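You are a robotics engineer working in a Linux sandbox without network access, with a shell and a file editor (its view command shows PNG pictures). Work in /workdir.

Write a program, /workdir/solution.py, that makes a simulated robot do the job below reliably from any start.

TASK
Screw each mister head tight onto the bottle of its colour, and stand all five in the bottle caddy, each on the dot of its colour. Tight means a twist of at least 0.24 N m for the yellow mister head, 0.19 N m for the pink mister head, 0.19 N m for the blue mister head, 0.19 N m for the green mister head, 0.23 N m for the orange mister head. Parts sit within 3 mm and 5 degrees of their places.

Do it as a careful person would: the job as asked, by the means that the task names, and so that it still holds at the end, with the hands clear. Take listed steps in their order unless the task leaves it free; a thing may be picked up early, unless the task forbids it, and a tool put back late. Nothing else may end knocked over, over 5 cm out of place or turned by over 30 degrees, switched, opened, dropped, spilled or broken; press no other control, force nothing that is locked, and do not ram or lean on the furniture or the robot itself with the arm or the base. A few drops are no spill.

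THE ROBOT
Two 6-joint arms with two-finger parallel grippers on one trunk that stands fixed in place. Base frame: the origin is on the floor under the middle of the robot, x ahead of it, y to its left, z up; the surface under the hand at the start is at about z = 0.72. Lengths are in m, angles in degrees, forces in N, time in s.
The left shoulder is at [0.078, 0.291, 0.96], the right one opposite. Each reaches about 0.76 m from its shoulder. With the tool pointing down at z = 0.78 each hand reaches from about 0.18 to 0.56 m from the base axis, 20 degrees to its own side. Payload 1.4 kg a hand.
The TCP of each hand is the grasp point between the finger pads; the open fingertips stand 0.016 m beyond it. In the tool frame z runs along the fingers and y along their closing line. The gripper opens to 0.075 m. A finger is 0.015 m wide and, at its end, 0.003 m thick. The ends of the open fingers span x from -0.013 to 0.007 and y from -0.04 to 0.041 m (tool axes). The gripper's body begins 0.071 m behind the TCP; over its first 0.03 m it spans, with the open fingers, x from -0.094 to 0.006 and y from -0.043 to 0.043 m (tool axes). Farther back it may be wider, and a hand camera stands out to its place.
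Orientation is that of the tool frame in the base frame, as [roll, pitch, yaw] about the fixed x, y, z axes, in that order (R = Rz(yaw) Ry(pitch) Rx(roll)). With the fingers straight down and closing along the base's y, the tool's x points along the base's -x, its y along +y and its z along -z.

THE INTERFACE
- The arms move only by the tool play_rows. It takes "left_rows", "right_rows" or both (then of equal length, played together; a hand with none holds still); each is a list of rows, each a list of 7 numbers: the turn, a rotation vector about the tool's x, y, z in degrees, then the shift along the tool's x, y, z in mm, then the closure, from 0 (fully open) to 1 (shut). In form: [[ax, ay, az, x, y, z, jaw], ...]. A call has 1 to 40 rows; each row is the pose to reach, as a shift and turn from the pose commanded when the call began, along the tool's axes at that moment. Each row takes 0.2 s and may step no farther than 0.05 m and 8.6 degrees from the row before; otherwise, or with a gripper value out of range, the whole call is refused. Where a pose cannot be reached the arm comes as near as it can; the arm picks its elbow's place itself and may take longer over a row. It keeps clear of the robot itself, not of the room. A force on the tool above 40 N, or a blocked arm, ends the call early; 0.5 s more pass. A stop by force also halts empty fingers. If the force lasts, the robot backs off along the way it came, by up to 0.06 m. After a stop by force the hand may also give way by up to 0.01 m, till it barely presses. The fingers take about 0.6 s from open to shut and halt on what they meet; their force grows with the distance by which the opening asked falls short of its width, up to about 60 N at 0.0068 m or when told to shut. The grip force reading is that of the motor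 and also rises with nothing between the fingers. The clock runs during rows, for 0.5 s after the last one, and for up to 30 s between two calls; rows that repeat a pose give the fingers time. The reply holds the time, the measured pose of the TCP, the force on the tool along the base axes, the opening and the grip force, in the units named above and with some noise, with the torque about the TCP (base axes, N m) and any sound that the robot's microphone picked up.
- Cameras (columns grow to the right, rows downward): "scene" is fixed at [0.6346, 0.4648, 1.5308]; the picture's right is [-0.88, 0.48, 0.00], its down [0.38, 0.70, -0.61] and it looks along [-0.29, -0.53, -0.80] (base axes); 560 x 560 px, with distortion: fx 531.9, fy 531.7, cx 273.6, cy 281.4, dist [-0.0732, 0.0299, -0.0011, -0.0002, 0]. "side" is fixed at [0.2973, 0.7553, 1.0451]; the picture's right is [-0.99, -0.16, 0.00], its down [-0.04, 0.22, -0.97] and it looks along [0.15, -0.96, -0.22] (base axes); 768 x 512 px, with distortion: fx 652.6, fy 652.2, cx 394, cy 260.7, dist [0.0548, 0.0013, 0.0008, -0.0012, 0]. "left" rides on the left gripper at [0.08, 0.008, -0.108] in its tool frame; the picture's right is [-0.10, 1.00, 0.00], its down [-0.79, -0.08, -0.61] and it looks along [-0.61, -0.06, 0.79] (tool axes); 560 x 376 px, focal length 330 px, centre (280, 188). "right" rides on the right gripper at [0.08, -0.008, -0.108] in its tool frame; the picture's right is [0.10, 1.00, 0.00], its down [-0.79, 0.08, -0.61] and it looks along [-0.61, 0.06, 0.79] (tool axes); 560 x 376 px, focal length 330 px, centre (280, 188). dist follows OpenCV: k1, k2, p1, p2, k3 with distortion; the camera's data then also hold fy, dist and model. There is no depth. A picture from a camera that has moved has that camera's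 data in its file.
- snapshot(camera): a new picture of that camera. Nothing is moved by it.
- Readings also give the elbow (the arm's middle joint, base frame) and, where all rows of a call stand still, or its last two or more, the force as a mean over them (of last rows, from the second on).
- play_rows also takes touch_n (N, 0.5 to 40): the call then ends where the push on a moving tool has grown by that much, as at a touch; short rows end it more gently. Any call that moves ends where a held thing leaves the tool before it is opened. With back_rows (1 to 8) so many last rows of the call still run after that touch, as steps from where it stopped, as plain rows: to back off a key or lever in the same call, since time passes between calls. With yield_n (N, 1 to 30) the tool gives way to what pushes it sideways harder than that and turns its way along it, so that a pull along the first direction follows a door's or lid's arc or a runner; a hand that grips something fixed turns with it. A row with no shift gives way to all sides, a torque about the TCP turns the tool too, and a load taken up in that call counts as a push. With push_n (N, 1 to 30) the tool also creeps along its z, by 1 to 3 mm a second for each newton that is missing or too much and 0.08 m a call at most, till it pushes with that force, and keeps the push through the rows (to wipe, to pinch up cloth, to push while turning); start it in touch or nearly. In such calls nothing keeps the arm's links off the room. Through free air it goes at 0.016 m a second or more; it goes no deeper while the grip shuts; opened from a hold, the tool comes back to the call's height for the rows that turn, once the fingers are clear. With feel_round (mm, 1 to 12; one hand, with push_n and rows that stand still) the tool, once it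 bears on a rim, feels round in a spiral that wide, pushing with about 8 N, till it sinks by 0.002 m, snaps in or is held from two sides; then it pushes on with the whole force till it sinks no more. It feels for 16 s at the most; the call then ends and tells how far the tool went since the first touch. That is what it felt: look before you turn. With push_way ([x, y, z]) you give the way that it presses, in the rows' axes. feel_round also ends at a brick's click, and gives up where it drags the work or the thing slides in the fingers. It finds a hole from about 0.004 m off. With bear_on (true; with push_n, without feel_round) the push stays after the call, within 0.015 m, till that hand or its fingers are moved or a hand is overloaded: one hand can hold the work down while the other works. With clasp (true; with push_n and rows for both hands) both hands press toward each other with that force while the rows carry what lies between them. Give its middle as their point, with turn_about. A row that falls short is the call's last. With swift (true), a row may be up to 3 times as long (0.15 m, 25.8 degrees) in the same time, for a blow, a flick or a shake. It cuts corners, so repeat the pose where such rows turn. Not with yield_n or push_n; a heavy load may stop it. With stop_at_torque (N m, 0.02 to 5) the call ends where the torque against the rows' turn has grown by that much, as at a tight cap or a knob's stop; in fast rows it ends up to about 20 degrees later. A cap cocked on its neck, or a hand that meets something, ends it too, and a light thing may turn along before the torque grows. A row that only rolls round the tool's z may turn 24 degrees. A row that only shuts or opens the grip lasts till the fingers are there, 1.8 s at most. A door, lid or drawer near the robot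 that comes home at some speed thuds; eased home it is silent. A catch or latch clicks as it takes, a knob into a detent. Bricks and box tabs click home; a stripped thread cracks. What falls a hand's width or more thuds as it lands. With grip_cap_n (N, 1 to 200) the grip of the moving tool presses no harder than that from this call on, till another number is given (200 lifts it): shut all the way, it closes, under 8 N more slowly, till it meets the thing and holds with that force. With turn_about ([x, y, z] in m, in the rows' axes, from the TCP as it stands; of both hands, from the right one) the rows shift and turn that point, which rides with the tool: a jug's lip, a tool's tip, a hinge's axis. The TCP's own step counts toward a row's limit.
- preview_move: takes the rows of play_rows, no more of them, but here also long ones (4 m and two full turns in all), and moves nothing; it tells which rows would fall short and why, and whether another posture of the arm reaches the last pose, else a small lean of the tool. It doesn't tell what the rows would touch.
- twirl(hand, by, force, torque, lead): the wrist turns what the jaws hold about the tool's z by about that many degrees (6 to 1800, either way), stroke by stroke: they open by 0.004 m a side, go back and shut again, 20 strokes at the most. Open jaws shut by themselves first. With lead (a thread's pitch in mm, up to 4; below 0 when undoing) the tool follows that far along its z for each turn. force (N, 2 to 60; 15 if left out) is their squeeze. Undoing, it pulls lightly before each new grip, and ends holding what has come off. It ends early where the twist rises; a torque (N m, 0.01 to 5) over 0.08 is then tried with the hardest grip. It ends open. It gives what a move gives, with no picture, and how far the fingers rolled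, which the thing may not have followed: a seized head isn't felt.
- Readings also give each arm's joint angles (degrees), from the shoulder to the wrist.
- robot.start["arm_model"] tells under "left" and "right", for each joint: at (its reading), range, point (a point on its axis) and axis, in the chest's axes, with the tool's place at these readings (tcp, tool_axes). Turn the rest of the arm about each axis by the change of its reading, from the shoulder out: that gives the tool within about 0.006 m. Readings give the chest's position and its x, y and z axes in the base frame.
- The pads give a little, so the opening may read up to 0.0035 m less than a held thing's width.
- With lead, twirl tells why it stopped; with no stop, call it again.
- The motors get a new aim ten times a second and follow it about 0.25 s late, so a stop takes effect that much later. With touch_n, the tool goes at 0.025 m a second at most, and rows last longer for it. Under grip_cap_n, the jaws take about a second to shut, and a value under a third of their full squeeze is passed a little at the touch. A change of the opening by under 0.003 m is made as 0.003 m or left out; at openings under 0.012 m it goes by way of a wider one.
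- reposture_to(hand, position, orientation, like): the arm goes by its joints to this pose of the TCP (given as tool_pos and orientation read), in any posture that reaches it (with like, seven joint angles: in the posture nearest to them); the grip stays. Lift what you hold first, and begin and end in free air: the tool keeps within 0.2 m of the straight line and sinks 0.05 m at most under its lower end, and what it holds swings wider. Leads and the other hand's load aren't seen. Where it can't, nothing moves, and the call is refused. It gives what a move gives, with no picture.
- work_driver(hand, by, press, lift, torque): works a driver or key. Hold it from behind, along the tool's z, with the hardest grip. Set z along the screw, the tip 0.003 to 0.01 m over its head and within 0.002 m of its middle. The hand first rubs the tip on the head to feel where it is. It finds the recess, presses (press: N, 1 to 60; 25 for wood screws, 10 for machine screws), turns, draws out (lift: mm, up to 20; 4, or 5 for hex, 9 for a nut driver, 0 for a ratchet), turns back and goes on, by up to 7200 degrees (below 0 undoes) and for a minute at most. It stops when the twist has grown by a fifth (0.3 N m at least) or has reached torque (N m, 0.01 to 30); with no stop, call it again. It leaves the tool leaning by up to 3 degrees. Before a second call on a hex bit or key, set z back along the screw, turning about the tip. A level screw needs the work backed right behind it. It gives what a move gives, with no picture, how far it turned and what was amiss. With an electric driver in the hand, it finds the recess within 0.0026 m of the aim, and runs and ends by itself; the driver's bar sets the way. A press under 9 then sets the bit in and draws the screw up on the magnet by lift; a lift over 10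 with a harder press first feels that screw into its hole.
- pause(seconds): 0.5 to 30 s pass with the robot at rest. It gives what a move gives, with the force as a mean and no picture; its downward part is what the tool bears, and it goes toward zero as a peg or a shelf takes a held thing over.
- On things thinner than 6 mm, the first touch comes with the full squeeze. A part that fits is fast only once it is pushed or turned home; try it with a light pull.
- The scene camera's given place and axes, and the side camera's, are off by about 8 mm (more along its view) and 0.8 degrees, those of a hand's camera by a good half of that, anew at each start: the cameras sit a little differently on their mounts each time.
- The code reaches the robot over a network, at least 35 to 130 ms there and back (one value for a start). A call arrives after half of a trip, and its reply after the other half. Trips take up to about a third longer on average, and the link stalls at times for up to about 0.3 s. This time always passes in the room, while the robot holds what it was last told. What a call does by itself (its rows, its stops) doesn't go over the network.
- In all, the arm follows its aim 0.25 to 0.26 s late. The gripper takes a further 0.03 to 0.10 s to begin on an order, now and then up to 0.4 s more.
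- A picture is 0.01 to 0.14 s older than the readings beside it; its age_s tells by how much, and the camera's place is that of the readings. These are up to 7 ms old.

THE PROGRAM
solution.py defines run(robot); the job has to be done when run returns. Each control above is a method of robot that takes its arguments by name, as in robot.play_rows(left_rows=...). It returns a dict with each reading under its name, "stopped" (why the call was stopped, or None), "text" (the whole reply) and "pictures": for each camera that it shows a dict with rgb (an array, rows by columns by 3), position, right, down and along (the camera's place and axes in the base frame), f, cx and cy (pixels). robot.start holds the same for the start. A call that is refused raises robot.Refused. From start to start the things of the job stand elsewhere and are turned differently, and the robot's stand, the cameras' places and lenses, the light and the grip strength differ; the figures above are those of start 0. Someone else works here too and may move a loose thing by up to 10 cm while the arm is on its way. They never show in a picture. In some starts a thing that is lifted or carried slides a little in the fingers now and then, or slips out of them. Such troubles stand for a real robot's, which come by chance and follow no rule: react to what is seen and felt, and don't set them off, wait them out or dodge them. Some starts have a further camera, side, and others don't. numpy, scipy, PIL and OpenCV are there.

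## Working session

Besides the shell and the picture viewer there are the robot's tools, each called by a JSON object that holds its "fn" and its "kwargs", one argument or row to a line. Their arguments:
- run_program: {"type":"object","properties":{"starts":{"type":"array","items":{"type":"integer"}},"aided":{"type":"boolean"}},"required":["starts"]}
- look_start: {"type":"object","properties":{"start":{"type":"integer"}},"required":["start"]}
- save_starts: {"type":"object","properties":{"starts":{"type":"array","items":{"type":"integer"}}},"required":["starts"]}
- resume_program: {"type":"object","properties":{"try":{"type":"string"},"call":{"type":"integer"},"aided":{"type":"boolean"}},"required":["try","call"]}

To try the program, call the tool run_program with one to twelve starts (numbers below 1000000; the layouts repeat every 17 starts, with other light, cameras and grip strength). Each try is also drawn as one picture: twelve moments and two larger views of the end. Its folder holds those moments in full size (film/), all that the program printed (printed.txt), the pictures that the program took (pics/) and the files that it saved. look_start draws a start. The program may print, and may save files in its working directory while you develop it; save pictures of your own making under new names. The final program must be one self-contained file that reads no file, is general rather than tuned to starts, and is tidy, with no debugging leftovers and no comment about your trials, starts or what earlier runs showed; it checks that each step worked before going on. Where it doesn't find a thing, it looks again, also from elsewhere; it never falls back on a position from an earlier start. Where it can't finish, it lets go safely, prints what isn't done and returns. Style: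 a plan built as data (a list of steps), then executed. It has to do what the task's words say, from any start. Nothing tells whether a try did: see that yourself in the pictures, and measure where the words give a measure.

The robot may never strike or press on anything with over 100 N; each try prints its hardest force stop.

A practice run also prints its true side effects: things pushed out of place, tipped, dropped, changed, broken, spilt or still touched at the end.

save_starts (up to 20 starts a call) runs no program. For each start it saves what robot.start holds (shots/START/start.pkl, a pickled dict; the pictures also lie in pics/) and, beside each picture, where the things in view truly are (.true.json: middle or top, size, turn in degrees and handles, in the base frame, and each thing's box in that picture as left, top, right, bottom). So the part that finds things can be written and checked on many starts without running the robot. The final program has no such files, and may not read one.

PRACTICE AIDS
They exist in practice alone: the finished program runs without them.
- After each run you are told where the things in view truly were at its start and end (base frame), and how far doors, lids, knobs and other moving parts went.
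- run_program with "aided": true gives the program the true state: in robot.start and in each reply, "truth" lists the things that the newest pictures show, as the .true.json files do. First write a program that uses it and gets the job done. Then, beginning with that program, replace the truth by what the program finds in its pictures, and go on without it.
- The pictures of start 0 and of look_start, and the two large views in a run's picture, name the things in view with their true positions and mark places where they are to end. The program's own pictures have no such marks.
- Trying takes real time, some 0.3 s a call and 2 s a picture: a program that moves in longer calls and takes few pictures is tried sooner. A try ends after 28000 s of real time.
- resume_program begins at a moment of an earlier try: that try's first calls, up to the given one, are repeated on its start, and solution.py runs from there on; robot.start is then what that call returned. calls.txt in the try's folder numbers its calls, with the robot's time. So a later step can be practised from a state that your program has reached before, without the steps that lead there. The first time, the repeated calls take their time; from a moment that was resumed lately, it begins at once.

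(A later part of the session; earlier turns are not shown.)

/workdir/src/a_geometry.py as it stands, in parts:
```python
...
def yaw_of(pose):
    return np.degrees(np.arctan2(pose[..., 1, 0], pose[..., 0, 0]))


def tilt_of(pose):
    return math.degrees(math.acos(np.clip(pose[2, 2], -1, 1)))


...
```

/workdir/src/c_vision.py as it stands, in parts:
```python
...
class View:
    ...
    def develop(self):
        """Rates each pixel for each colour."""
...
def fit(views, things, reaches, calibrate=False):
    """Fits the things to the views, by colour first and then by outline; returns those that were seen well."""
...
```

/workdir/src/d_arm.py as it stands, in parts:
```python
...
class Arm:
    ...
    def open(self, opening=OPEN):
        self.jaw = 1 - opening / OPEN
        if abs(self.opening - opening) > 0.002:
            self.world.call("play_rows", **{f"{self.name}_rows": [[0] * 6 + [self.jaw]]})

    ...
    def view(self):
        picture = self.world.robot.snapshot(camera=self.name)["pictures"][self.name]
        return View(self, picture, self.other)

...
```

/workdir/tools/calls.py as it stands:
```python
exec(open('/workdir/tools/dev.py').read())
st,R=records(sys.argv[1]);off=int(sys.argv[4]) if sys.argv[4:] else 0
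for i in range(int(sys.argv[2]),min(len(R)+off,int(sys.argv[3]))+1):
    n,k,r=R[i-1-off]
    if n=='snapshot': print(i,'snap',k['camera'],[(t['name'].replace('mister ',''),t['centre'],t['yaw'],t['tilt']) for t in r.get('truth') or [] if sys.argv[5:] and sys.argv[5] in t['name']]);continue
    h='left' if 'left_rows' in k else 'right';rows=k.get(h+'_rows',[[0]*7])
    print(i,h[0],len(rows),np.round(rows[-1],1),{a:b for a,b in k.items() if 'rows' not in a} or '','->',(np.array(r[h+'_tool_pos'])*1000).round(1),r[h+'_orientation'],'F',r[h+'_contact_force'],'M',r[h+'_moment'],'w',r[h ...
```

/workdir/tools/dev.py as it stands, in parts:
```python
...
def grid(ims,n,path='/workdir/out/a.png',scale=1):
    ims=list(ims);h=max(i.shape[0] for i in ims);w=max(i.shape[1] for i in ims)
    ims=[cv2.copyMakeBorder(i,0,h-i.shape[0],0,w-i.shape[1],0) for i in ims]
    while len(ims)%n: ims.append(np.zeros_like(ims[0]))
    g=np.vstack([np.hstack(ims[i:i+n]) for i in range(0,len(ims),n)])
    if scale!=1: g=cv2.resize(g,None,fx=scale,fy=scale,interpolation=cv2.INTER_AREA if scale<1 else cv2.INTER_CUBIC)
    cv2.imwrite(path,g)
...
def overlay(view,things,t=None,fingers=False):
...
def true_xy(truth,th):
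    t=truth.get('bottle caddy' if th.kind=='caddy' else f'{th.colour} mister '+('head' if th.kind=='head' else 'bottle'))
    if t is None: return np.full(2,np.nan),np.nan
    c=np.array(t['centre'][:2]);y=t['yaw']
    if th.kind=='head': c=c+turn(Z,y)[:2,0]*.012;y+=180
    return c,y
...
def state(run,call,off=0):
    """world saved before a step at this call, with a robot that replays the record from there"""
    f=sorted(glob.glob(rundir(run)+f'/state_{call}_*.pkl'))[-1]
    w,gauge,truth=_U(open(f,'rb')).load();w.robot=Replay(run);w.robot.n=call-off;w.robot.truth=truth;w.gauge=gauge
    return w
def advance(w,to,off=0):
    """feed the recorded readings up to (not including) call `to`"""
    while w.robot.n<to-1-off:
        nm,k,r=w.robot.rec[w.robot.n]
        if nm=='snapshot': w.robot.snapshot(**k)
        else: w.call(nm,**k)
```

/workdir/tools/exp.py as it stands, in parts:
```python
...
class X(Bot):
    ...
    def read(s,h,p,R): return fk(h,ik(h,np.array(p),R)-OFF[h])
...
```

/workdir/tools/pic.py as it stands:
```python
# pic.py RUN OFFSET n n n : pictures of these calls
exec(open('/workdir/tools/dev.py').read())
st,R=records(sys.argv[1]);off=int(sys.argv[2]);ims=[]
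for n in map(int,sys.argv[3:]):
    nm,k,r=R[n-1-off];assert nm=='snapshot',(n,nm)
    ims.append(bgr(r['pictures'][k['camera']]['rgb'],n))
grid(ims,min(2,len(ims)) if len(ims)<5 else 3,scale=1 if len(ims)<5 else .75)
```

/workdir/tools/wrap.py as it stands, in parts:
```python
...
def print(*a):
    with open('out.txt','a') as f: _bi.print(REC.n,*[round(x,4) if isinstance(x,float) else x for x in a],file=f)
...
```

{"fn": "run_program", "kwargs": {
  "starts": [109,110,111,112,113,114,115,116,117,118],
  "aided": true
}}

```text
start 109: the program ran to its end; ended at 899 s after 516 calls; force stops 0; side effects: none; picture: runs/017_start109/film.png
truly, at the start (base frame, m): bottle caddy middle [0.403, 0.051, 0.74], turned -88.0 degrees; yellow mister bottle middle [0.342, 0.258, 0.766], turned -99.0 degrees; pink mister bottle middle [0.596, 0.111, 0.766], turned -114.0 degrees; blue mister bottle middle [0.264, 0.208, 0.766], turned -104.0 degrees; green mister bottle middle [0.502, 0.209, 0.766], turned -78.0 degrees; orange mister bottle middle [0.414, 0.208, 0.766], turned -81.0 degrees; yellow mister head middle [0.455, -0.181, 0.794], turned -81.0 degrees; pink mister head middle [0.323, -0.154, 0.794], turned 99.0 degrees; blue mister head middle [0.489, -0.129, 0.794], turned 99.0 degrees; green mister head middle [0.372, -0.194, 0.794], turned -81.0 degrees; orange mister head middle [0.406, -0.141, 0.794], turned 99.0 degrees; battery pack middle [0.418, 0.407, 0.736], turned -90.0 degrees; battery cover middle [0.414, 0.498, 0.727], turned -90.0 degrees; screen cloth middle [0.501, -0.467, 0.741], its own corners [[0.494, -0.351, 0.721], [0.483, -0.453, 0.721], [0.431, -0.604, 0.721], [0.548, -0.413, 0.747]], 26% lying open;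 blue arcade button middle [0.483, 0.445, 0.734], turned -90.0 degrees; red arcade button middle [0.483, 0.509, 0.734], turned -90.0 degrees
truly, at the end (base frame, m): bottle caddy middle [0.403, 0.051, 0.74], turned -88.0 degrees; yellow mister bottle middle [0.434, 0.121, 0.77], turned 57.0 degrees; pink mister bottle middle [0.438, 0.053, 0.77], turned -179.0 degrees; blue mister bottle middle [0.439, -0.016, 0.77], turned -64.0 degrees; green mister bottle middle [0.367, 0.118, 0.77], turned -7.0 degrees; orange mister bottle middle [0.373, -0.018, 0.77], turned 34.0 degrees; yellow mister head middle [0.437, 0.133, 0.795], turned -104.0 degrees; pink mister head middle [0.449, 0.047, 0.795], turned 150.0 degrees; blue mister head middle [0.45, -0.022, 0.795], turned 151.0 degrees; green mister head middle [0.36, 0.107, 0.795], turned 60.0 degrees; orange mister head middle [0.379, -0.029, 0.795], turned 121.0 degrees; battery pack middle [0.418, 0.407, 0.736], turned -90.0 degrees; battery cover middle [0.414, 0.498, 0.727], turned -90.0 degrees; blue arcade button middle [0.483, 0.445, 0.734], turned -90.0 degrees; screen cloth middle [0.501, -0.467, 0.741], its own corners [[0.494, -0.351, 0.721], [0.483, -0.453, 0.721], [0.431, -0.604, 0.721], [0.548, -0.413, 0.747]], 26% lying open; red arcade button middle [0.483, 0.509, 0.734], turned -90.0 degrees

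start 110: the program ran to its end; ended at 943 s after 555 calls; force stops 0; side effects: none; picture: runs/017_start110/film.png
truly, at the start (base frame, m): bottle caddy middle [0.389, 0.04, 0.74], turned -87.0 degrees; yellow mister bottle middle [0.342, 0.258, 0.766], turned -99.0 degrees; pink mister bottle middle [0.524, 0.118, 0.766], turned -87.0 degrees; blue mister bottle middle [0.26, 0.233, 0.766], turned -71.0 degrees; green mister bottle middle [0.507, 0.232, 0.766], turned -115.0 degrees; orange mister bottle middle [0.422, 0.225, 0.766], turned -92.0 degrees; yellow mister head middle [0.505, -0.178, 0.794], turned -91.0 degrees; pink mister head middle [0.38, -0.128, 0.794], turned 89.0 degrees; blue mister head middle [0.548, -0.132, 0.794], turned 89.0 degrees; green mister head middle [0.421, -0.176, 0.794], turned -91.0 degrees; orange mister head middle [0.464, -0.13, 0.794], turned 89.0 degrees; battery pack middle [0.418, 0.407, 0.736], turned -90.0 degrees; battery cover middle [0.414, 0.498, 0.727], turned -90.0 degrees; blue arcade button middle [0.483, 0.445, 0.734], turned -90.0 degrees; red arcade button middle [0.483, 0.509, 0.734], turned -90.0 degrees; screen cloth middle [0.501, -0.467, 0.741], its own corners [[0.494, -0.351, 0.721], [0.483, -0.453, 0.721], [0.431, -0.604, 0.721], [0.548, -0.413, 0.747]], 26% lying open
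truly, at the end (base frame, m): bottle caddy middle [0.389, 0.04, 0.74], turned -87.0 degrees; yellow mister bottle middle [0.419, 0.108, 0.77], turned -115.0 degrees; pink mister bottle middle [0.424, 0.041, 0.77], turned -120.0 degrees; blue mister bottle middle [0.426, -0.026, 0.77], turned -9.0 degrees; green mister bottle middle [0.352, 0.105, 0.77], turned 30.0 degrees; orange mister bottle middle [0.36, -0.03, 0.77], turned -165.0 degrees; yellow mister head middle [0.426, 0.119, 0.795], turned -120.0 degrees; pink mister head middle [0.435, 0.035, 0.795], turned 150.0 degrees; blue mister head middle [0.435, -0.035, 0.795], turned 135.0 degrees; green mister head middle [0.339, 0.109, 0.795], turned -15.0 degrees; orange mister head middle [0.366, -0.041, 0.795], turned 120.0 degrees; battery pack middle [0.418, 0.407, 0.736], turned -90.0 degrees; battery cover middle [0.414, 0.498, 0.727], turned -90.0 degrees; blue arcade button middle [0.483, 0.445, 0.734], turned -90.0 degrees; red arcade button middle [0.483, 0.509, 0.734], turned -90.0 degrees; screen cloth middle [0.501, -0.467, 0.741], its own corners [[0.494, -0.351, 0.721], [0.483, -0.453, 0.721], [0.431, -0.604, 0.721], [0.548, -0.413, 0.747]], 26% lying open

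start 111: the program ran to its end; ended at 441 s after 255 calls; force stops 6, the hardest at 60 N; side effects: mi pink head is still touched; picture: runs/017_start111/film.png
truly, at the start (base frame, m): bottle caddy middle [0.407, 0.036, 0.74], turned -79.0 degrees; yellow mister bottle middle [0.343, 0.239, 0.766], turned -95.0 degrees; pink mister bottle middle [0.567, 0.146, 0.766], turned -79.0 degrees; blue mister bottle middle [0.257, 0.222, 0.766], turned -77.0 degrees; green mister bottle middle [0.573, 0.235, 0.766], turned -107.0 degrees; orange mister bottle middle [0.427, 0.243, 0.766], turned -96.0 degrees; yellow mister head middle [0.426, -0.182, 0.794], turned -86.0 degrees; pink mister head middle [0.297, -0.143, 0.794], turned 94.0 degrees; blue mister head middle [0.465, -0.132, 0.794], turned 94.0 degrees; green mister head middle [0.342, -0.187, 0.794], turned -86.0 degrees; orange mister head middle [0.381, -0.138, 0.794], turned 94.0 degrees; battery pack middle [0.418, 0.407, 0.736], turned -90.0 degrees; battery cover middle [0.414, 0.498, 0.727], turned -90.0 degrees; blue arcade button middle [0.483, 0.445, 0.734], turned -90.0 degrees; red arcade button middle [0.483, 0.509, 0.734], turned -90.0 degrees; screen cloth middle [0.501, -0.467, 0.741], its own corners [[0.494, -0.351, 0.721], [0.483, -0.453, 0.721], [0.431, -0.604, 0.721], [0.548, -0.413, 0.747]], 26% lying open
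truly, at the end (base frame, m): bottle caddy middle [0.407, 0.036, 0.74], turned -79.0 degrees; yellow mister bottle middle [0.428, 0.108, 0.77], turned 20.0 degrees; pink mister bottle middle [0.313, 0.001, 0.766], turned -148.0 degrees; blue mister bottle middle [0.257, 0.222, 0.766], turned -77.0 degrees; green mister bottle middle [0.573, 0.235, 0.766], turned -107.0 degrees; orange mister bottle middle [0.427, 0.243, 0.766], turned -96.0 degrees; yellow mister head middle [0.435, 0.119, 0.795], turned -120.0 degrees; pink mister head middle [0.299, -0.143, 0.794], turned 97.0 degrees; blue mister head middle [0.465, -0.132, 0.794], turned 94.0 degrees; green mister head middle [0.342, -0.187, 0.794], turned -86.0 degrees; orange mister head middle [0.381, -0.138, 0.794], turned 94.0 degrees; drip stand middle [0.383, -0.161, 0.768], turned -86.0 degrees; battery pack middle [0.418, 0.407, 0.736], turned -90.0 degrees; battery cover middle [0.414, 0.498, 0.727], turned -90.0 degrees; blue arcade button middle [0.483, 0.445, 0.734], turned -90.0 degrees; red arcade button middle [0.483, 0.509, 0.734], turned -90.0 degrees

start 112: the program ran to its end; ended at 953 s after 568 calls; force stops 0; side effects: none; picture: runs/017_start112/film.png
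truly, at the start (base frame, m): bottle caddy middle [0.39, 0.041, 0.74], turned -79.0 degrees; yellow mister bottle middle [0.342, 0.258, 0.766], turned -99.0 degrees; pink mister bottle middle [0.559, 0.175, 0.766], turned -117.0 degrees; blue mister bottle middle [0.263, 0.212, 0.766], turned -107.0 degrees; green mister bottle middle [0.524, 0.26, 0.766], turned -94.0 degrees; orange mister bottle middle [0.443, 0.221, 0.766], turned -104.0 degrees; yellow mister head middle [0.531, -0.194, 0.794], turned -95.0 degrees; pink mister head middle [0.409, -0.136, 0.794], turned 85.0 degrees; blue mister head middle [0.577, -0.151, 0.794], turned 85.0 degrees; green mister head middle [0.447, -0.187, 0.794], turned -95.0 degrees; orange mister head middle [0.493, -0.144, 0.794], turned 85.0 degrees; battery cover middle [0.414, 0.498, 0.727], turned -90.0 degrees; battery pack middle [0.418, 0.407, 0.736], turned -90.0 degrees; blue arcade button middle [0.483, 0.445, 0.734], turned -90.0 degrees; red arcade button middle [0.483, 0.509, 0.734], turned -90.0 degrees; screen cloth middle [0.501, -0.467, 0.741], its own corners [[0.494, -0.351, 0.721], [0.483, -0.453, 0.721], [0.431, -0.604, 0.721], [0.548, -0.413, 0.747]], 26% lying open
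truly, at the end (base frame, m): bottle caddy middle [0.39, 0.041, 0.74], turned -79.0 degrees; yellow mister bottle middle [0.411, 0.113, 0.77], turned 169.0 degrees; pink mister bottle middle [0.424, 0.048, 0.77], turned -146.0 degrees; blue mister bottle middle [0.437, -0.02, 0.77], turned -48.0 degrees; green mister bottle middle [0.344, 0.102, 0.77], turned -157.0 degrees; orange mister bottle middle [0.371, -0.032, 0.77], turned 58.0 degrees; yellow mister head middle [0.417, 0.124, 0.795], turned -120.0 degrees; pink mister head middle [0.436, 0.045, 0.795], turned 165.0 degrees; blue mister head middle [0.446, -0.028, 0.795], turned 136.0 degrees; green mister head middle [0.338, 0.113, 0.795], turned -60.0 degrees; orange mister head middle [0.377, -0.043, 0.795], turned 120.0 degrees; battery pack middle [0.418, 0.407, 0.736], turned -90.0 degrees; battery cover middle [0.414, 0.498, 0.727], turned -90.0 degrees; blue arcade button middle [0.483, 0.445, 0.734], turned -90.0 degrees; screen cloth middle [0.501, -0.467, 0.741], its own corners [[0.494, -0.351, 0.721], [0.483, -0.453, 0.721], [0.431, -0.604, 0.721], [0.548, -0.413, 0.747]], 26% lying open; red arcade button middle [0.483, 0.509, 0.734], turned -90.0 degrees

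start 113: the program ran to its end; ended at 930 s after 530 calls; force stops 0; side effects: none; picture: runs/017_start113/film.png
truly, at the start (base frame, m): bottle caddy middle [0.429, 0.047, 0.74], turned -84.0 degrees; yellow mister bottle middle [0.342, 0.258, 0.766], turned -99.0 degrees; pink mister bottle middle [0.573, 0.234, 0.766], turned -82.0 degrees; blue mister bottle middle [0.253, 0.242, 0.766], turned -88.0 degrees; green mister bottle middle [0.488, 0.254, 0.766], turned -97.0 degrees; orange mister bottle middle [0.414, 0.208, 0.766], turned -81.0 degrees; yellow mister head middle [0.446, -0.192, 0.794], turned -99.0 degrees; pink mister head middle [0.328, -0.127, 0.794], turned 81.0 degrees; blue mister head middle [0.494, -0.152, 0.794], turned 81.0 degrees; green mister head middle [0.363, -0.179, 0.794], turned -99.0 degrees; orange mister head middle [0.411, -0.139, 0.794], turned 81.0 degrees; drip stand middle [0.408, -0.162, 0.768], turned -99.0 degrees; battery pack middle [0.418, 0.407, 0.736], turned -90.0 degrees; battery cover middle [0.414, 0.498, 0.727], turned -90.0 degrees; blue arcade button middle [0.483, 0.445, 0.734], turned -90.0 degrees; red arcade button middle [0.483, 0.509, 0.734], turned -90.0 degrees
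truly, at the end (base frame, m): bottle caddy middle [0.429, 0.047, 0.74], turned -84.0 degrees; yellow mister bottle middle [0.456, 0.118, 0.77], turned 62.0 degrees; pink mister bottle middle [0.463, 0.05, 0.77], turned -69.0 degrees; blue mister bottle middle [0.469, -0.016, 0.77], turned -39.0 degrees; green mister bottle middle [0.388, 0.11, 0.77], turned -79.0 degrees; orange mister bottle middle [0.404, -0.025, 0.77], turned 74.0 degrees; yellow mister head middle [0.462, 0.129, 0.795], turned -120.0 degrees; pink mister head middle [0.472, 0.059, 0.795], turned -135.0 degrees; blue mister head middle [0.478, -0.025, 0.795], turned 135.0 degrees; green mister head middle [0.375, 0.11, 0.795], turned 0.0 degrees; orange mister head middle [0.41, -0.036, 0.795], turned 120.0 degrees; battery pack middle [0.418, 0.407, 0.736], turned -90.0 degrees; battery cover middle [0.414, 0.498, 0.727], turned -90.0 degrees; blue arcade button middle [0.483, 0.445, 0.734], turned -90.0 degrees; screen cloth middle [0.501, -0.467, 0.741], its own corners [[0.494, -0.351, 0.721], [0.483, -0.453, 0.721], [0.431, -0.604, 0.721], [0.548, -0.413, 0.747]], 26% lying open; red arcade button middle [0.483, 0.509, 0.734], turned -90.0 degrees

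start 114: the program ran to its end; ended at 965 s after 540 calls; force stops 0; side effects: none; picture: runs/017_start114/film.png
truly, at the start (base frame, m): bottle caddy middle [0.406, 0.053, 0.74], turned -88.0 degrees; yellow mister bottle middle [0.34, 0.254, 0.766], turned -88.0 degrees; pink mister bottle middle [0.576, 0.226, 0.766], turned -69.0 degrees; blue mister bottle middle [0.263, 0.205, 0.766], turned -97.0 degrees; green mister bottle middle [0.488, 0.251, 0.766], turned -97.0 degrees; orange mister bottle middle [0.414, 0.208, 0.766], turned -81.0 degrees; yellow mister head middle [0.469, -0.175, 0.794], turned -83.0 degrees; pink mister head middle [0.338, -0.145, 0.794], turned 97.0 degrees; blue mister head middle [0.504, -0.124, 0.794], turned 97.0 degrees; green mister head middle [0.385, -0.186, 0.794], turned -83.0 degrees; orange mister head middle [0.421, -0.134, 0.794], turned 97.0 degrees; screen cloth middle [0.501, -0.467, 0.741], its own corners [[0.494, -0.351, 0.721], [0.483, -0.453, 0.721], [0.431, -0.604, 0.721], [0.548, -0.413, 0.747]], 26% lying open; battery pack middle [0.418, 0.407, 0.736], turned -90.0 degrees; white arcade button middle [0.513, 0.385, 0.734], turned -90.0 degrees; blue arcade button middle [0.483, 0.445, 0.734], turned -90.0 degrees; white arcade button middle [0.578, 0.385, 0.734], turned -90.0 degrees
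truly, at the end (base frame, m): bottle caddy middle [0.406, 0.053, 0.74], turned -88.0 degrees; yellow mister bottle middle [0.437, 0.123, 0.77], turned 73.0 degrees; pink mister bottle middle [0.44, 0.055, 0.77], turned -176.0 degrees; blue mister bottle middle [0.441, -0.014, 0.77], turned -46.0 degrees; green mister bottle middle [0.371, 0.12, 0.77], turned 106.0 degrees; orange mister bottle middle [0.375, -0.015, 0.77], turned 69.0 degrees; yellow mister head middle [0.44, 0.135, 0.795], turned -104.0 degrees; pink mister head middle [0.451, 0.049, 0.795], turned 151.0 degrees; blue mister head middle [0.452, -0.02, 0.795], turned 151.0 degrees; green mister head middle [0.365, 0.109, 0.795], turned 60.0 degrees; orange mister head middle [0.381, -0.026, 0.795], turned 120.0 degrees; battery pack middle [0.418, 0.407, 0.736], turned -90.0 degrees; battery cover middle [0.414, 0.498, 0.727], turned -90.0 degrees; blue arcade button middle [0.483, 0.445, 0.734], turned -90.0 degrees; red arcade button middle [0.483, 0.509, 0.734], turned -90.0 degrees; screen cloth middle [0.501, -0.467, 0.741], its own corners [[0.494, -0.351, 0.721], [0.483, -0.453, 0.721], [0.431, -0.604, 0.721], [0.548, -0.413, 0.747]], 26% lying open

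start 115: the program ran to its end; ended at 944 s after 535 calls; force stops 0; side effects: none; picture: runs/017_start115/film.png
truly, at the start (base frame, m): bottle caddy middle [0.387, 0.037, 0.74], turned -92.0 degrees; yellow mister bottle middle [0.342, 0.258, 0.766], turned -99.0 degrees; pink mister bottle middle [0.558, 0.131, 0.766], turned -93.0 degrees; blue mister bottle middle [0.265, 0.23, 0.766], turned -84.0 degrees; green mister bottle middle [0.538, 0.238, 0.766], turned -76.0 degrees; orange mister bottle middle [0.447, 0.239, 0.766], turned -92.0 degrees; yellow mister head middle [0.525, -0.194, 0.794], turned -83.0 degrees; pink mister head middle [0.394, -0.164, 0.794], turned 97.0 degrees; blue mister head middle [0.56, -0.143, 0.794], turned 97.0 degrees; green mister head middle [0.441, -0.205, 0.794], turned -83.0 degrees; orange mister head middle [0.477, -0.154, 0.794], turned 97.0 degrees; battery cover middle [0.414, 0.498, 0.727], turned -90.0 degrees; battery pack middle [0.418, 0.407, 0.736], turned -90.0 degrees; blue arcade button middle [0.483, 0.445, 0.734], turned -90.0 degrees; red arcade button middle [0.483, 0.509, 0.734], turned -90.0 degrees; screen cloth middle [0.501, -0.467, 0.741], its own corners [[0.494, -0.351, 0.721], [0.483, -0.453, 0.721], [0.431, -0.604, 0.721], [0.548, -0.413, 0.747]], 26% lying open
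truly, at the end (base frame, m): bottle caddy middle [0.388, 0.037, 0.74], turned -92.0 degrees; yellow mister bottle middle [0.424, 0.103, 0.77], turned -134.0 degrees; pink mister bottle middle [0.422, 0.036, 0.77], turned -175.0 degrees; blue mister bottle middle [0.418, -0.032, 0.77], turned -46.0 degrees; green mister bottle middle [0.356, 0.106, 0.77], turned -178.0 degrees; orange mister bottle middle [0.351, -0.029, 0.77], turned 58.0 degrees; yellow mister head middle [0.428, 0.115, 0.795], turned -105.0 degrees; pink mister head middle [0.433, 0.029, 0.795], turned 150.0 degrees; blue mister head middle [0.427, -0.041, 0.795], turned 135.0 degrees; green mister head middle [0.35, 0.117, 0.795], turned -60.0 degrees; orange mister head middle [0.342, -0.02, 0.795], turned -45.0 degrees; battery pack middle [0.418, 0.407, 0.736], turned -90.0 degrees; battery cover middle [0.414, 0.498, 0.727], turned -90.0 degrees; blue arcade button middle [0.483, 0.445, 0.734], turned -90.0 degrees; red arcade button middle [0.483, 0.509, 0.734], turned -90.0 degrees; screen cloth middle [0.501, -0.467, 0.741], its own corners [[0.494, -0.351, 0.721], [0.483, -0.453, 0.721], [0.431, -0.604, 0.721], [0.548, -0.413, 0.747]], 26% lying open

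start 116: the program ran to its end; ended at 948 s after 556 calls; force stops 0; side effects: none; picture: runs/017_start116/film.png
truly, at the start (base frame, m): bottle caddy middle [0.396, 0.038, 0.74], turned -86.0 degrees; yellow mister bottle middle [0.342, 0.258, 0.766], turned -99.0 degrees; pink mister bottle middle [0.55, 0.111, 0.766], turned -77.0 degrees; blue mister bottle middle [0.25, 0.224, 0.766], turned -86.0 degrees; green mister bottle middle [0.497, 0.264, 0.766], turned -121.0 degrees; orange mister bottle middle [0.412, 0.234, 0.766], turned -90.0 degrees; yellow mister head middle [0.48, -0.195, 0.794], turned -95.0 degrees; pink mister head middle [0.359, -0.138, 0.794], turned 85.0 degrees; blue mister head middle [0.526, -0.151, 0.794], turned 85.0 degrees; green mister head middle [0.397, -0.188, 0.794], turned -95.0 degrees; orange mister head middle [0.442, -0.145, 0.794], turned 85.0 degrees; battery pack middle [0.418, 0.407, 0.736], turned -90.0 degrees; battery cover middle [0.414, 0.498, 0.727], turned -90.0 degrees; blue arcade button middle [0.483, 0.445, 0.734], turned -90.0 degrees; red arcade button middle [0.483, 0.509, 0.734], turned -90.0 degrees; screen cloth middle [0.501, -0.467, 0.741], its own corners [[0.494, -0.351, 0.721], [0.483, -0.453, 0.721], [0.431, -0.604, 0.721], [0.548, -0.413, 0.747]], 26% lying open
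truly, at the end (base frame, m): bottle caddy middle [0.396, 0.038, 0.74], turned -86.0 degrees; yellow mister bottle middle [0.425, 0.107, 0.77], turned 32.0 degrees; pink mister bottle middle [0.43, 0.042, 0.77], turned -134.0 degrees; blue mister bottle middle [0.434, -0.026, 0.77], turned -62.0 degrees; green mister bottle middle [0.358, 0.105, 0.77], turned 55.0 degrees; orange mister bottle middle [0.367, -0.033, 0.77], turned -75.0 degrees; yellow mister head middle [0.431, 0.118, 0.795], turned -119.0 degrees; pink mister head middle [0.441, 0.035, 0.795], turned 151.0 degrees; blue mister head middle [0.443, -0.035, 0.795], turned 136.0 degrees; green mister head middle [0.346, 0.108, 0.795], turned -15.0 degrees; orange mister head middle [0.355, -0.036, 0.795], turned 16.0 degrees; battery pack middle [0.418, 0.407, 0.736], turned -90.0 degrees; battery cover middle [0.414, 0.498, 0.727], turned -90.0 degrees; blue arcade button middle [0.483, 0.445, 0.734], turned -90.0 degrees; screen cloth middle [0.501, -0.467, 0.741], its own corners [[0.494, -0.351, 0.721], [0.483, -0.453, 0.721], [0.431, -0.604, 0.721], [0.548, -0.413, 0.747]], 26% lying open; red arcade button middle [0.483, 0.509, 0.734], turned -90.0 degrees

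start 117: the program ran to its end; ended at 958 s after 588 calls; force stops 0; side effects: none; picture: runs/017_start117/film.png
truly, at the start (base frame, m): bottle caddy middle [0.44, 0.032, 0.74], turned -91.0 degrees; yellow mister bottle middle [0.342, 0.258, 0.766], turned -99.0 degrees; pink mister bottle middle [0.558, 0.142, 0.766], turned -95.0 degrees; blue mister bottle middle [0.264, 0.264, 0.766], turned -83.0 degrees; green mister bottle middle [0.543, 0.226, 0.766], turned -89.0 degrees; orange mister bottle middle [0.436, 0.206, 0.766], turned -87.0 degrees; yellow mister head middle [0.429, -0.189, 0.794], turned -86.0 degrees; pink mister head middle [0.301, -0.15, 0.794], turned 94.0 degrees; blue mister head middle [0.468, -0.139, 0.794], turned 94.0 degrees; green mister head middle [0.346, -0.194, 0.794], turned -86.0 degrees; orange mister head middle [0.385, -0.145, 0.794], turned 94.0 degrees; battery pack middle [0.418, 0.407, 0.736], turned -90.0 degrees; battery cover middle [0.414, 0.498, 0.727], turned -90.0 degrees; blue arcade button middle [0.483, 0.445, 0.734], turned -90.0 degrees; red arcade button middle [0.483, 0.509, 0.734], turned -90.0 degrees; screen cloth middle [0.501, -0.467, 0.741], its own corners [[0.494, -0.351, 0.721], [0.483, -0.453, 0.721], [0.431, -0.604, 0.721], [0.548, -0.413, 0.747]], 26% lying open
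truly, at the end (base frame, m): bottle caddy middle [0.44, 0.032, 0.74], turned -91.0 degrees; yellow mister bottle middle [0.476, 0.099, 0.77], turned 77.0 degrees; pink mister bottle middle [0.474, 0.032, 0.77], turned -176.0 degrees; blue mister bottle middle [0.473, -0.036, 0.77], turned -51.0 degrees; green mister bottle middle [0.407, 0.098, 0.77], turned -32.0 degrees; orange mister bottle middle [0.406, -0.037, 0.77], turned 46.0 degrees; yellow mister head middle [0.479, 0.111, 0.795], turned -105.0 degrees; pink mister head middle [0.485, 0.026, 0.795], turned 150.0 degrees; blue mister head middle [0.482, -0.045, 0.795], turned 136.0 degrees; green mister head middle [0.401, 0.087, 0.795], turned 60.0 degrees; orange mister head middle [0.413, -0.048, 0.795], turned 120.0 degrees; battery pack middle [0.418, 0.407, 0.736], turned -90.0 degrees; battery cover middle [0.414, 0.498, 0.727], turned -90.0 degrees; blue arcade button middle [0.483, 0.445, 0.734], turned -90.0 degrees; red arcade button middle [0.483, 0.509, 0.734], turned -90.0 degrees; screen cloth middle [0.501, -0.467, 0.741], its own corners [[0.494, -0.351, 0.721], [0.483, -0.453, 0.721], [0.431, -0.604, 0.721], [0.548, -0.413, 0.747]], 26% lying open

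start 118: the program ran to its end; ended at 949 s after 584 calls; force stops 0; side effects: none; picture: runs/017_start118/film.png
truly, at the start (base frame, m): bottle caddy middle [0.463, 0.032, 0.74], turned -86.0 degrees; yellow mister bottle middle [0.342, 0.258, 0.766], turned -99.0 degrees; pink mister bottle middle [0.564, 0.192, 0.766], turned -88.0 degrees; blue mister bottle middle [0.258, 0.219, 0.766], turned -82.0 degrees; green mister bottle middle [0.487, 0.258, 0.766], turned -99.0 degrees; orange mister bottle middle [0.414, 0.208, 0.766], turned -81.0 degrees; yellow mister head middle [0.371, -0.185, 0.794], turned -93.0 degrees; pink mister head middle [0.247, -0.133, 0.794], turned 87.0 degrees; blue mister head middle [0.415, -0.141, 0.794], turned 87.0 degrees; green mister head middle [0.287, -0.181, 0.794], turned -93.0 degrees; orange mister head middle [0.331, -0.137, 0.794], turned 87.0 degrees; drip stand middle [0.33, -0.16, 0.768], turned -93.0 degrees; battery pack middle [0.418, 0.407, 0.736], turned -90.0 degrees; white arcade button middle [0.513, 0.385, 0.734], turned -90.0 degrees; blue arcade button middle [0.483, 0.445, 0.734], turned -90.0 degrees; mister leaflet middle [0.732, 0.058, 0.853], turned -98.0 degrees
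truly, at the end (base frame, m): bottle caddy middle [0.463, 0.032, 0.74], turned -86.0 degrees; yellow mister bottle middle [0.491, 0.101, 0.77], turned 4.0 degrees; pink mister bottle middle [0.498, 0.034, 0.77], turned -94.0 degrees; blue mister bottle middle [0.502, -0.033, 0.77], turned -80.0 degrees; green mister bottle middle [0.425, 0.098, 0.77], turned -38.0 degrees; orange mister bottle middle [0.433, -0.038, 0.77], turned 51.0 degrees; yellow mister head middle [0.504, 0.101, 0.795], turned 180.0 degrees; pink mister head middle [0.51, 0.031, 0.795], turned 165.0 degrees; blue mister head middle [0.498, -0.045, 0.795], turned 75.0 degrees; green mister head middle [0.419, 0.087, 0.795], turned 60.0 degrees; orange mister head middle [0.44, -0.049, 0.795], turned 120.0 degrees; battery pack middle [0.418, 0.407, 0.736], turned -90.0 degrees; battery cover middle [0.414, 0.498, 0.727], turned -90.0 degrees; blue arcade button middle [0.483, 0.445, 0.734], turned -90.0 degrees; drip stand middle [0.33, -0.16, 0.768], turned -93.0 degrees; red arcade button middle [0.483, 0.509, 0.734], turned -90.0 degrees
```

```bash
cd /workdir; python tools/sum.py 017 5
```

```text
===== 017_start109 516 calls 516 real 825 cpu 101
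  strokes 365 364 358 369 366 360 off 0.6 0.8 0.7 1.1 0.5 lift 0.9/0.0 0.9/0.1 0.9/0.0 0.9/0.0 0.9/0.1 {'ye-m': 3, 'pi-m': 4} +0
===== 017_start110 555 calls 555 real 852 cpu 102
[12 seat_head blue] 290 JUMP 290 line_up rl -c d[7.7 -8.5 -0. ] e[4.2 -1.7 -0. ]
  strokes 357 358 365 357 366 363 358 363 off 0.7 0.9 0.6 0.5 0.7 lift 0.9/0.0 0.9/0.0 0.9/0.0 0.9/0.0 0.9/0.0 {'ye-m': 4, 'pi-m': 4, 'bl-h*': 1, 'bl-m': 1, 'gr-m': 1} +1
===== 017_start111 255 calls 255 real 458 cpu 65
[7 seat_head pink] 152    stopped: stopped in row 7 (right hand): the force on the tool passed its limit at 60 N (the readings are from after the
[7 seat_head pink] 152 seat head: the right arm was stopped: stopped in row 7 (right hand): the force on the tool passed its limit at 60 N (the readi
[7 seat_head pink] 171    stopped: stopped in row 8 (right hand): the force on the tool passed its limit at 46 N (the readings are from after the
[7 seat_head pink] 171 seat head: the right arm was stopped: stopped in row 8 (right hand): the force on the tool passed its limit at 46 N (the readi
[7 seat_head pink] 191    stopped: stopped in row 8 (right hand): the force on the tool passed its limit at 52 N (the readings are from after the
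  strokes 360 off 1.0 lift 0.9/0.0 {'ye-m': 4} +12
===== 017_start112 568 calls 568 real 878 cpu 103
  strokes 357 358 364 359 369 366 358 365 off 0.7 1.1 1.0 1.0 1.1 lift 0.9/0.0 0.8/0.0 0.9/0.0 0.9/0.0 0.8/0.1 {'ye-m': 1} +0
===== 017_start113 530 calls 530 real 836 cpu 96
  strokes 358 364 358 369 358 365 368 off 1.2 1.3 0.7 0.6 0.9 lift 0.9/0.0 0.9/0.0 0.9/0.0 0.9/0.0 0.9/0.0 {'bl-m': 1, 'ye-m': 1, 'gr-m': 1} +0
===== 017_start114 540 calls 540 real 893 cpu 103
  strokes 365 365 359 376 366 358 366 off 1.4 1.3 0.2 1.5 0.5 lift 0.9/0.0 0.8/0.0 0.9/0.0 0.9/0.2 0.9/0.0 {'ye-m': 1} +0
===== 017_start115 535 calls 535 real 887 cpu 107
  strokes 357 364 358 364 365 362 off 0.2 0.5 0.6 1.0 1.1 lift 0.9/0.0 0.9/0.0 0.9/0.0 0.9/0.0 0.9/0.1 {'ye-m': 1, 'bl-m': 2, 'pi-m': 1} +0
===== 017_start116 556 calls 556 real 896 cpu 109
[5 stand_in_caddy yellow] 151 stand in caddy: the yellow mister could not be lined up with the caddy
  strokes 366 367 358 365 358 367 367 off 0.8 0.7 0.8 0.6 0.8 lift 0.9/0.0 0.9/0.3 0.9/0.0 0.9/0.0 0.9/0.1 {'ye-m': 1, 'pi-m': 1} +1
===== 017_start117 588 calls 588 real 914 cpu 108
[20 stand_in_caddy green] 465 stand in caddy: the green mister could not be lined up with the caddy
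  strokes 359 364 359 368 364 360 off 1.0 0.9 0.5 1.6 0.7 lift 0.9/0.0 0.9/0.0 0.9/0.0 0.9/0.0 0.9/0.0 {'pi-m': 2, 'ye-m': 3, 'bl-m': 3, 'gr-m': 1} +1
===== 017_start118 584 calls 584 real 884 cpu 99
  strokes 360 365 365 357 365 361 off 0.6 1.4 0.5 1.1 0.8 lift 0.9/0.0 0.9/0.0 0.9/0.0 0.9/0.0 0.9/0.0 {'ye-m': 1} +0
```

```bash
cd /workdir; grep -E "^(14[0-9]|15[0-9]) " runs/017_start111/out.txt | cut -c1-230; python tools/calls.py 017_start111 146 154 0 pink\ mister\ head | cut -c1-250; python tools/pic.py 017_start111 0 148 
```

```text
141    carry left  pitch 20 twist 0 cost 0.10 w 0.0303 goal [ 0.3 -0. ] heading -115
143    set_down l pi-b* d[-1.2 -2. -0.5] tilt 0.7 e[-0.5 -0.5 -1.1] T1
148    set_down l pi-b d[2.5 -0.4 0. ] tilt 0.0 e[0.9 -1. -0.2] T0
148 ## 7 seat_head pink t 280.1
151    grasp r pi-h d[-0.6 -2.2 0.3] tilt 2.6 e[9.5 16.4 0.7] T0
152    stopped: stopped in row 7 (right hand): the force on the tool passed its limit at 60 N (the readings are from after the
152 seat head: the right arm was stopped: stopped in row 7 (right hand): the force on the tool passed its limit at 60 N (the readings are from after the stop); the commanded pose is now the measured one
153 ## 6 bring_bottle pink t 293.2
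156    grasp r pi-b d[-2.1 0.8 -0. ] tilt 0.0 e[-1.4 0.6 -0.2] T0
159    carry right  pitch 0 twist 0 cost 0.00 w 0.03 goal [ 0.31 -0.  ] heading 5
146 l 1 [0.  0.  0.  0.  0.  0.  0.2]  -> [304.3  -3.9 804.3] [178.8, 18.6, 67.8] F [0.1, 0.7, 0.6] M [0.02, 0.02, -0.04] w 0.06 
147 l 6 [  0.1   0.1   0.    2.8   2.  -55.1   0.2]  -> [311.9  15.4 852.6] [179.1, 18.1, 68.4] F [0.1, -0.4, -0.7] M [0.02, -0.03, 0.0] w 0.06 
148 snap left [('pink head', [0.297, -0.143, 0.794], 94.0, 0)]
149 l 19 [ -19.1   16.1 -112.3  281.8 -198.1 -230.8    0.2]  -> [253.3 404.6 982.9] [176.9, -0.4, -178.7] F [0.5, 0.5, -0.4] M [-0.02, -0.02, -0.05] w 0.06 
150 r 12 [-11.6 -18.2 -15.7 -11.7 283.6  70.    0.4]  -> [ 275.2 -125.1  904.5] [173.6, 23.9, -164.2] F [0.3, 0.8, 0.6] M [0.0, 0.01, 0.02] w 0.042 
151 snap right [('pink head', [0.297, -0.143, 0.794], 94.0, 0)]
152 r 7 [ 0.4  0.2 -1.1  4.1 -3.2 54.6  0.4]  -> [ 285.5 -123.   876.8] [175.2, 23.9, -162.7] F [-0.1, -0.5, 4.3] M [-0.14, -0.03, 0.01] w 0.042 stopped in row 7 (right hand): the force on the tool passed 
153 r 7 [ -0.1   0.    0.   -4.6   2.5 -54.8   0.4]  -> [ 268.2 -131.5  929.4] [175.1, 23.5, -162.8] F [1.4, -0.1, -0.5] M [0.02, -0.01, 0.03] w 0.042 
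154 r 8 [  3.2  18.9  13.3 -39.4 127.3 104.9   0.4]  -> [299.5  20.5 861.5] [175.0, 3.8, -174.8] F [-0.4, -1.0, -0.1] M [-0.03, 0.03, 0.03] w 0.042 
```

```bash
cd /workdir; head -3 runs/017_start111/out.txt | cut -c1-200; grep -E "pi-h" runs/017_start111/out.txt | cut -c1-200 | head -5; cat > /tmp/t.py <<'EOF'
exec(open('/workdir/tools/dev.py').read())
w0=state('017_start111',32);h=w0.things['head','pink'];print(h.xy,yaw_of(h.pose),tilt_of(h.pose),true_xy(w0.robot.truth,h))
w=state('017_start111',148);advance(w,151)
v=w.right.view();v.develop();h=w.things['head','pink'];print(h.xy,yaw_of(h.pose),tilt_of(h.pose))
a=overlay(v,[h]);seen=fit([v],list(w.things.values()),(28,8));print(h.xy,yaw_of(h.pose),h in seen)
grid([a,overlay(v,[t for t in seen])],2)
EOF
python /tmp/t.py
```

```text
0 ## 0 survey None t 0.0
32 survey err [0.3 0.1 0.9 0.3 0.3 0.1 0.2 0.7 1.  0.2 0.6]
32 survey 11 [ 0.9 -3.3 -2.6  1.2 -4.7 -2.9  2.3] [ 5.4  0.5 -0.6  3.   3.4 -3.  16.9]
151    grasp r pi-h d[-0.6 -2.2 0.3] tilt 2.6 e[9.5 16.4 0.7] T0
170    grasp r pi-h d[1.3 -1.8 0.3] tilt 2.4 e[10.7 14.8 0.8] T4 | ye-m d[4.3 0. 0. ] tilt 0.0 e[3. 1.4 -0.7] e[2.1 0.8 -1.5] T0
190    grasp r pi-h d[1.2 -1.1 0. ] tilt 2.6 e[11.2 13.6 0.8] T4
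212    grasp r -c d[4.9 1. -0. ] e[4.8 1.6 -0. ] | pi-h d[1.9 -1.6 0.1] tilt 3.0 e[10.5 16.1 0.9] T4 | gr-b d[4.9 1.7 0. ] tilt 0.0 e[4.9 2.4 -0.2] T0 | ye-m d[5.1 0.6 0. ] tilt 0.0 e[4.4 1.6 -0.7] e[
234    grasp r pi-h d[0.5 -1.1 0.2] tilt 3.4 e[10.1 14.5 1.1] T4
[ 0.292  -0.1329] -86.6565325476431 0.24031019547987872 (array([ 0.2962, -0.131 ]), 274.0)
[ 0.2918 -0.1308] 18.28439069425604 3.0791339696053632
[ 0.2912 -0.133 ] 19.026687850477565 True
```

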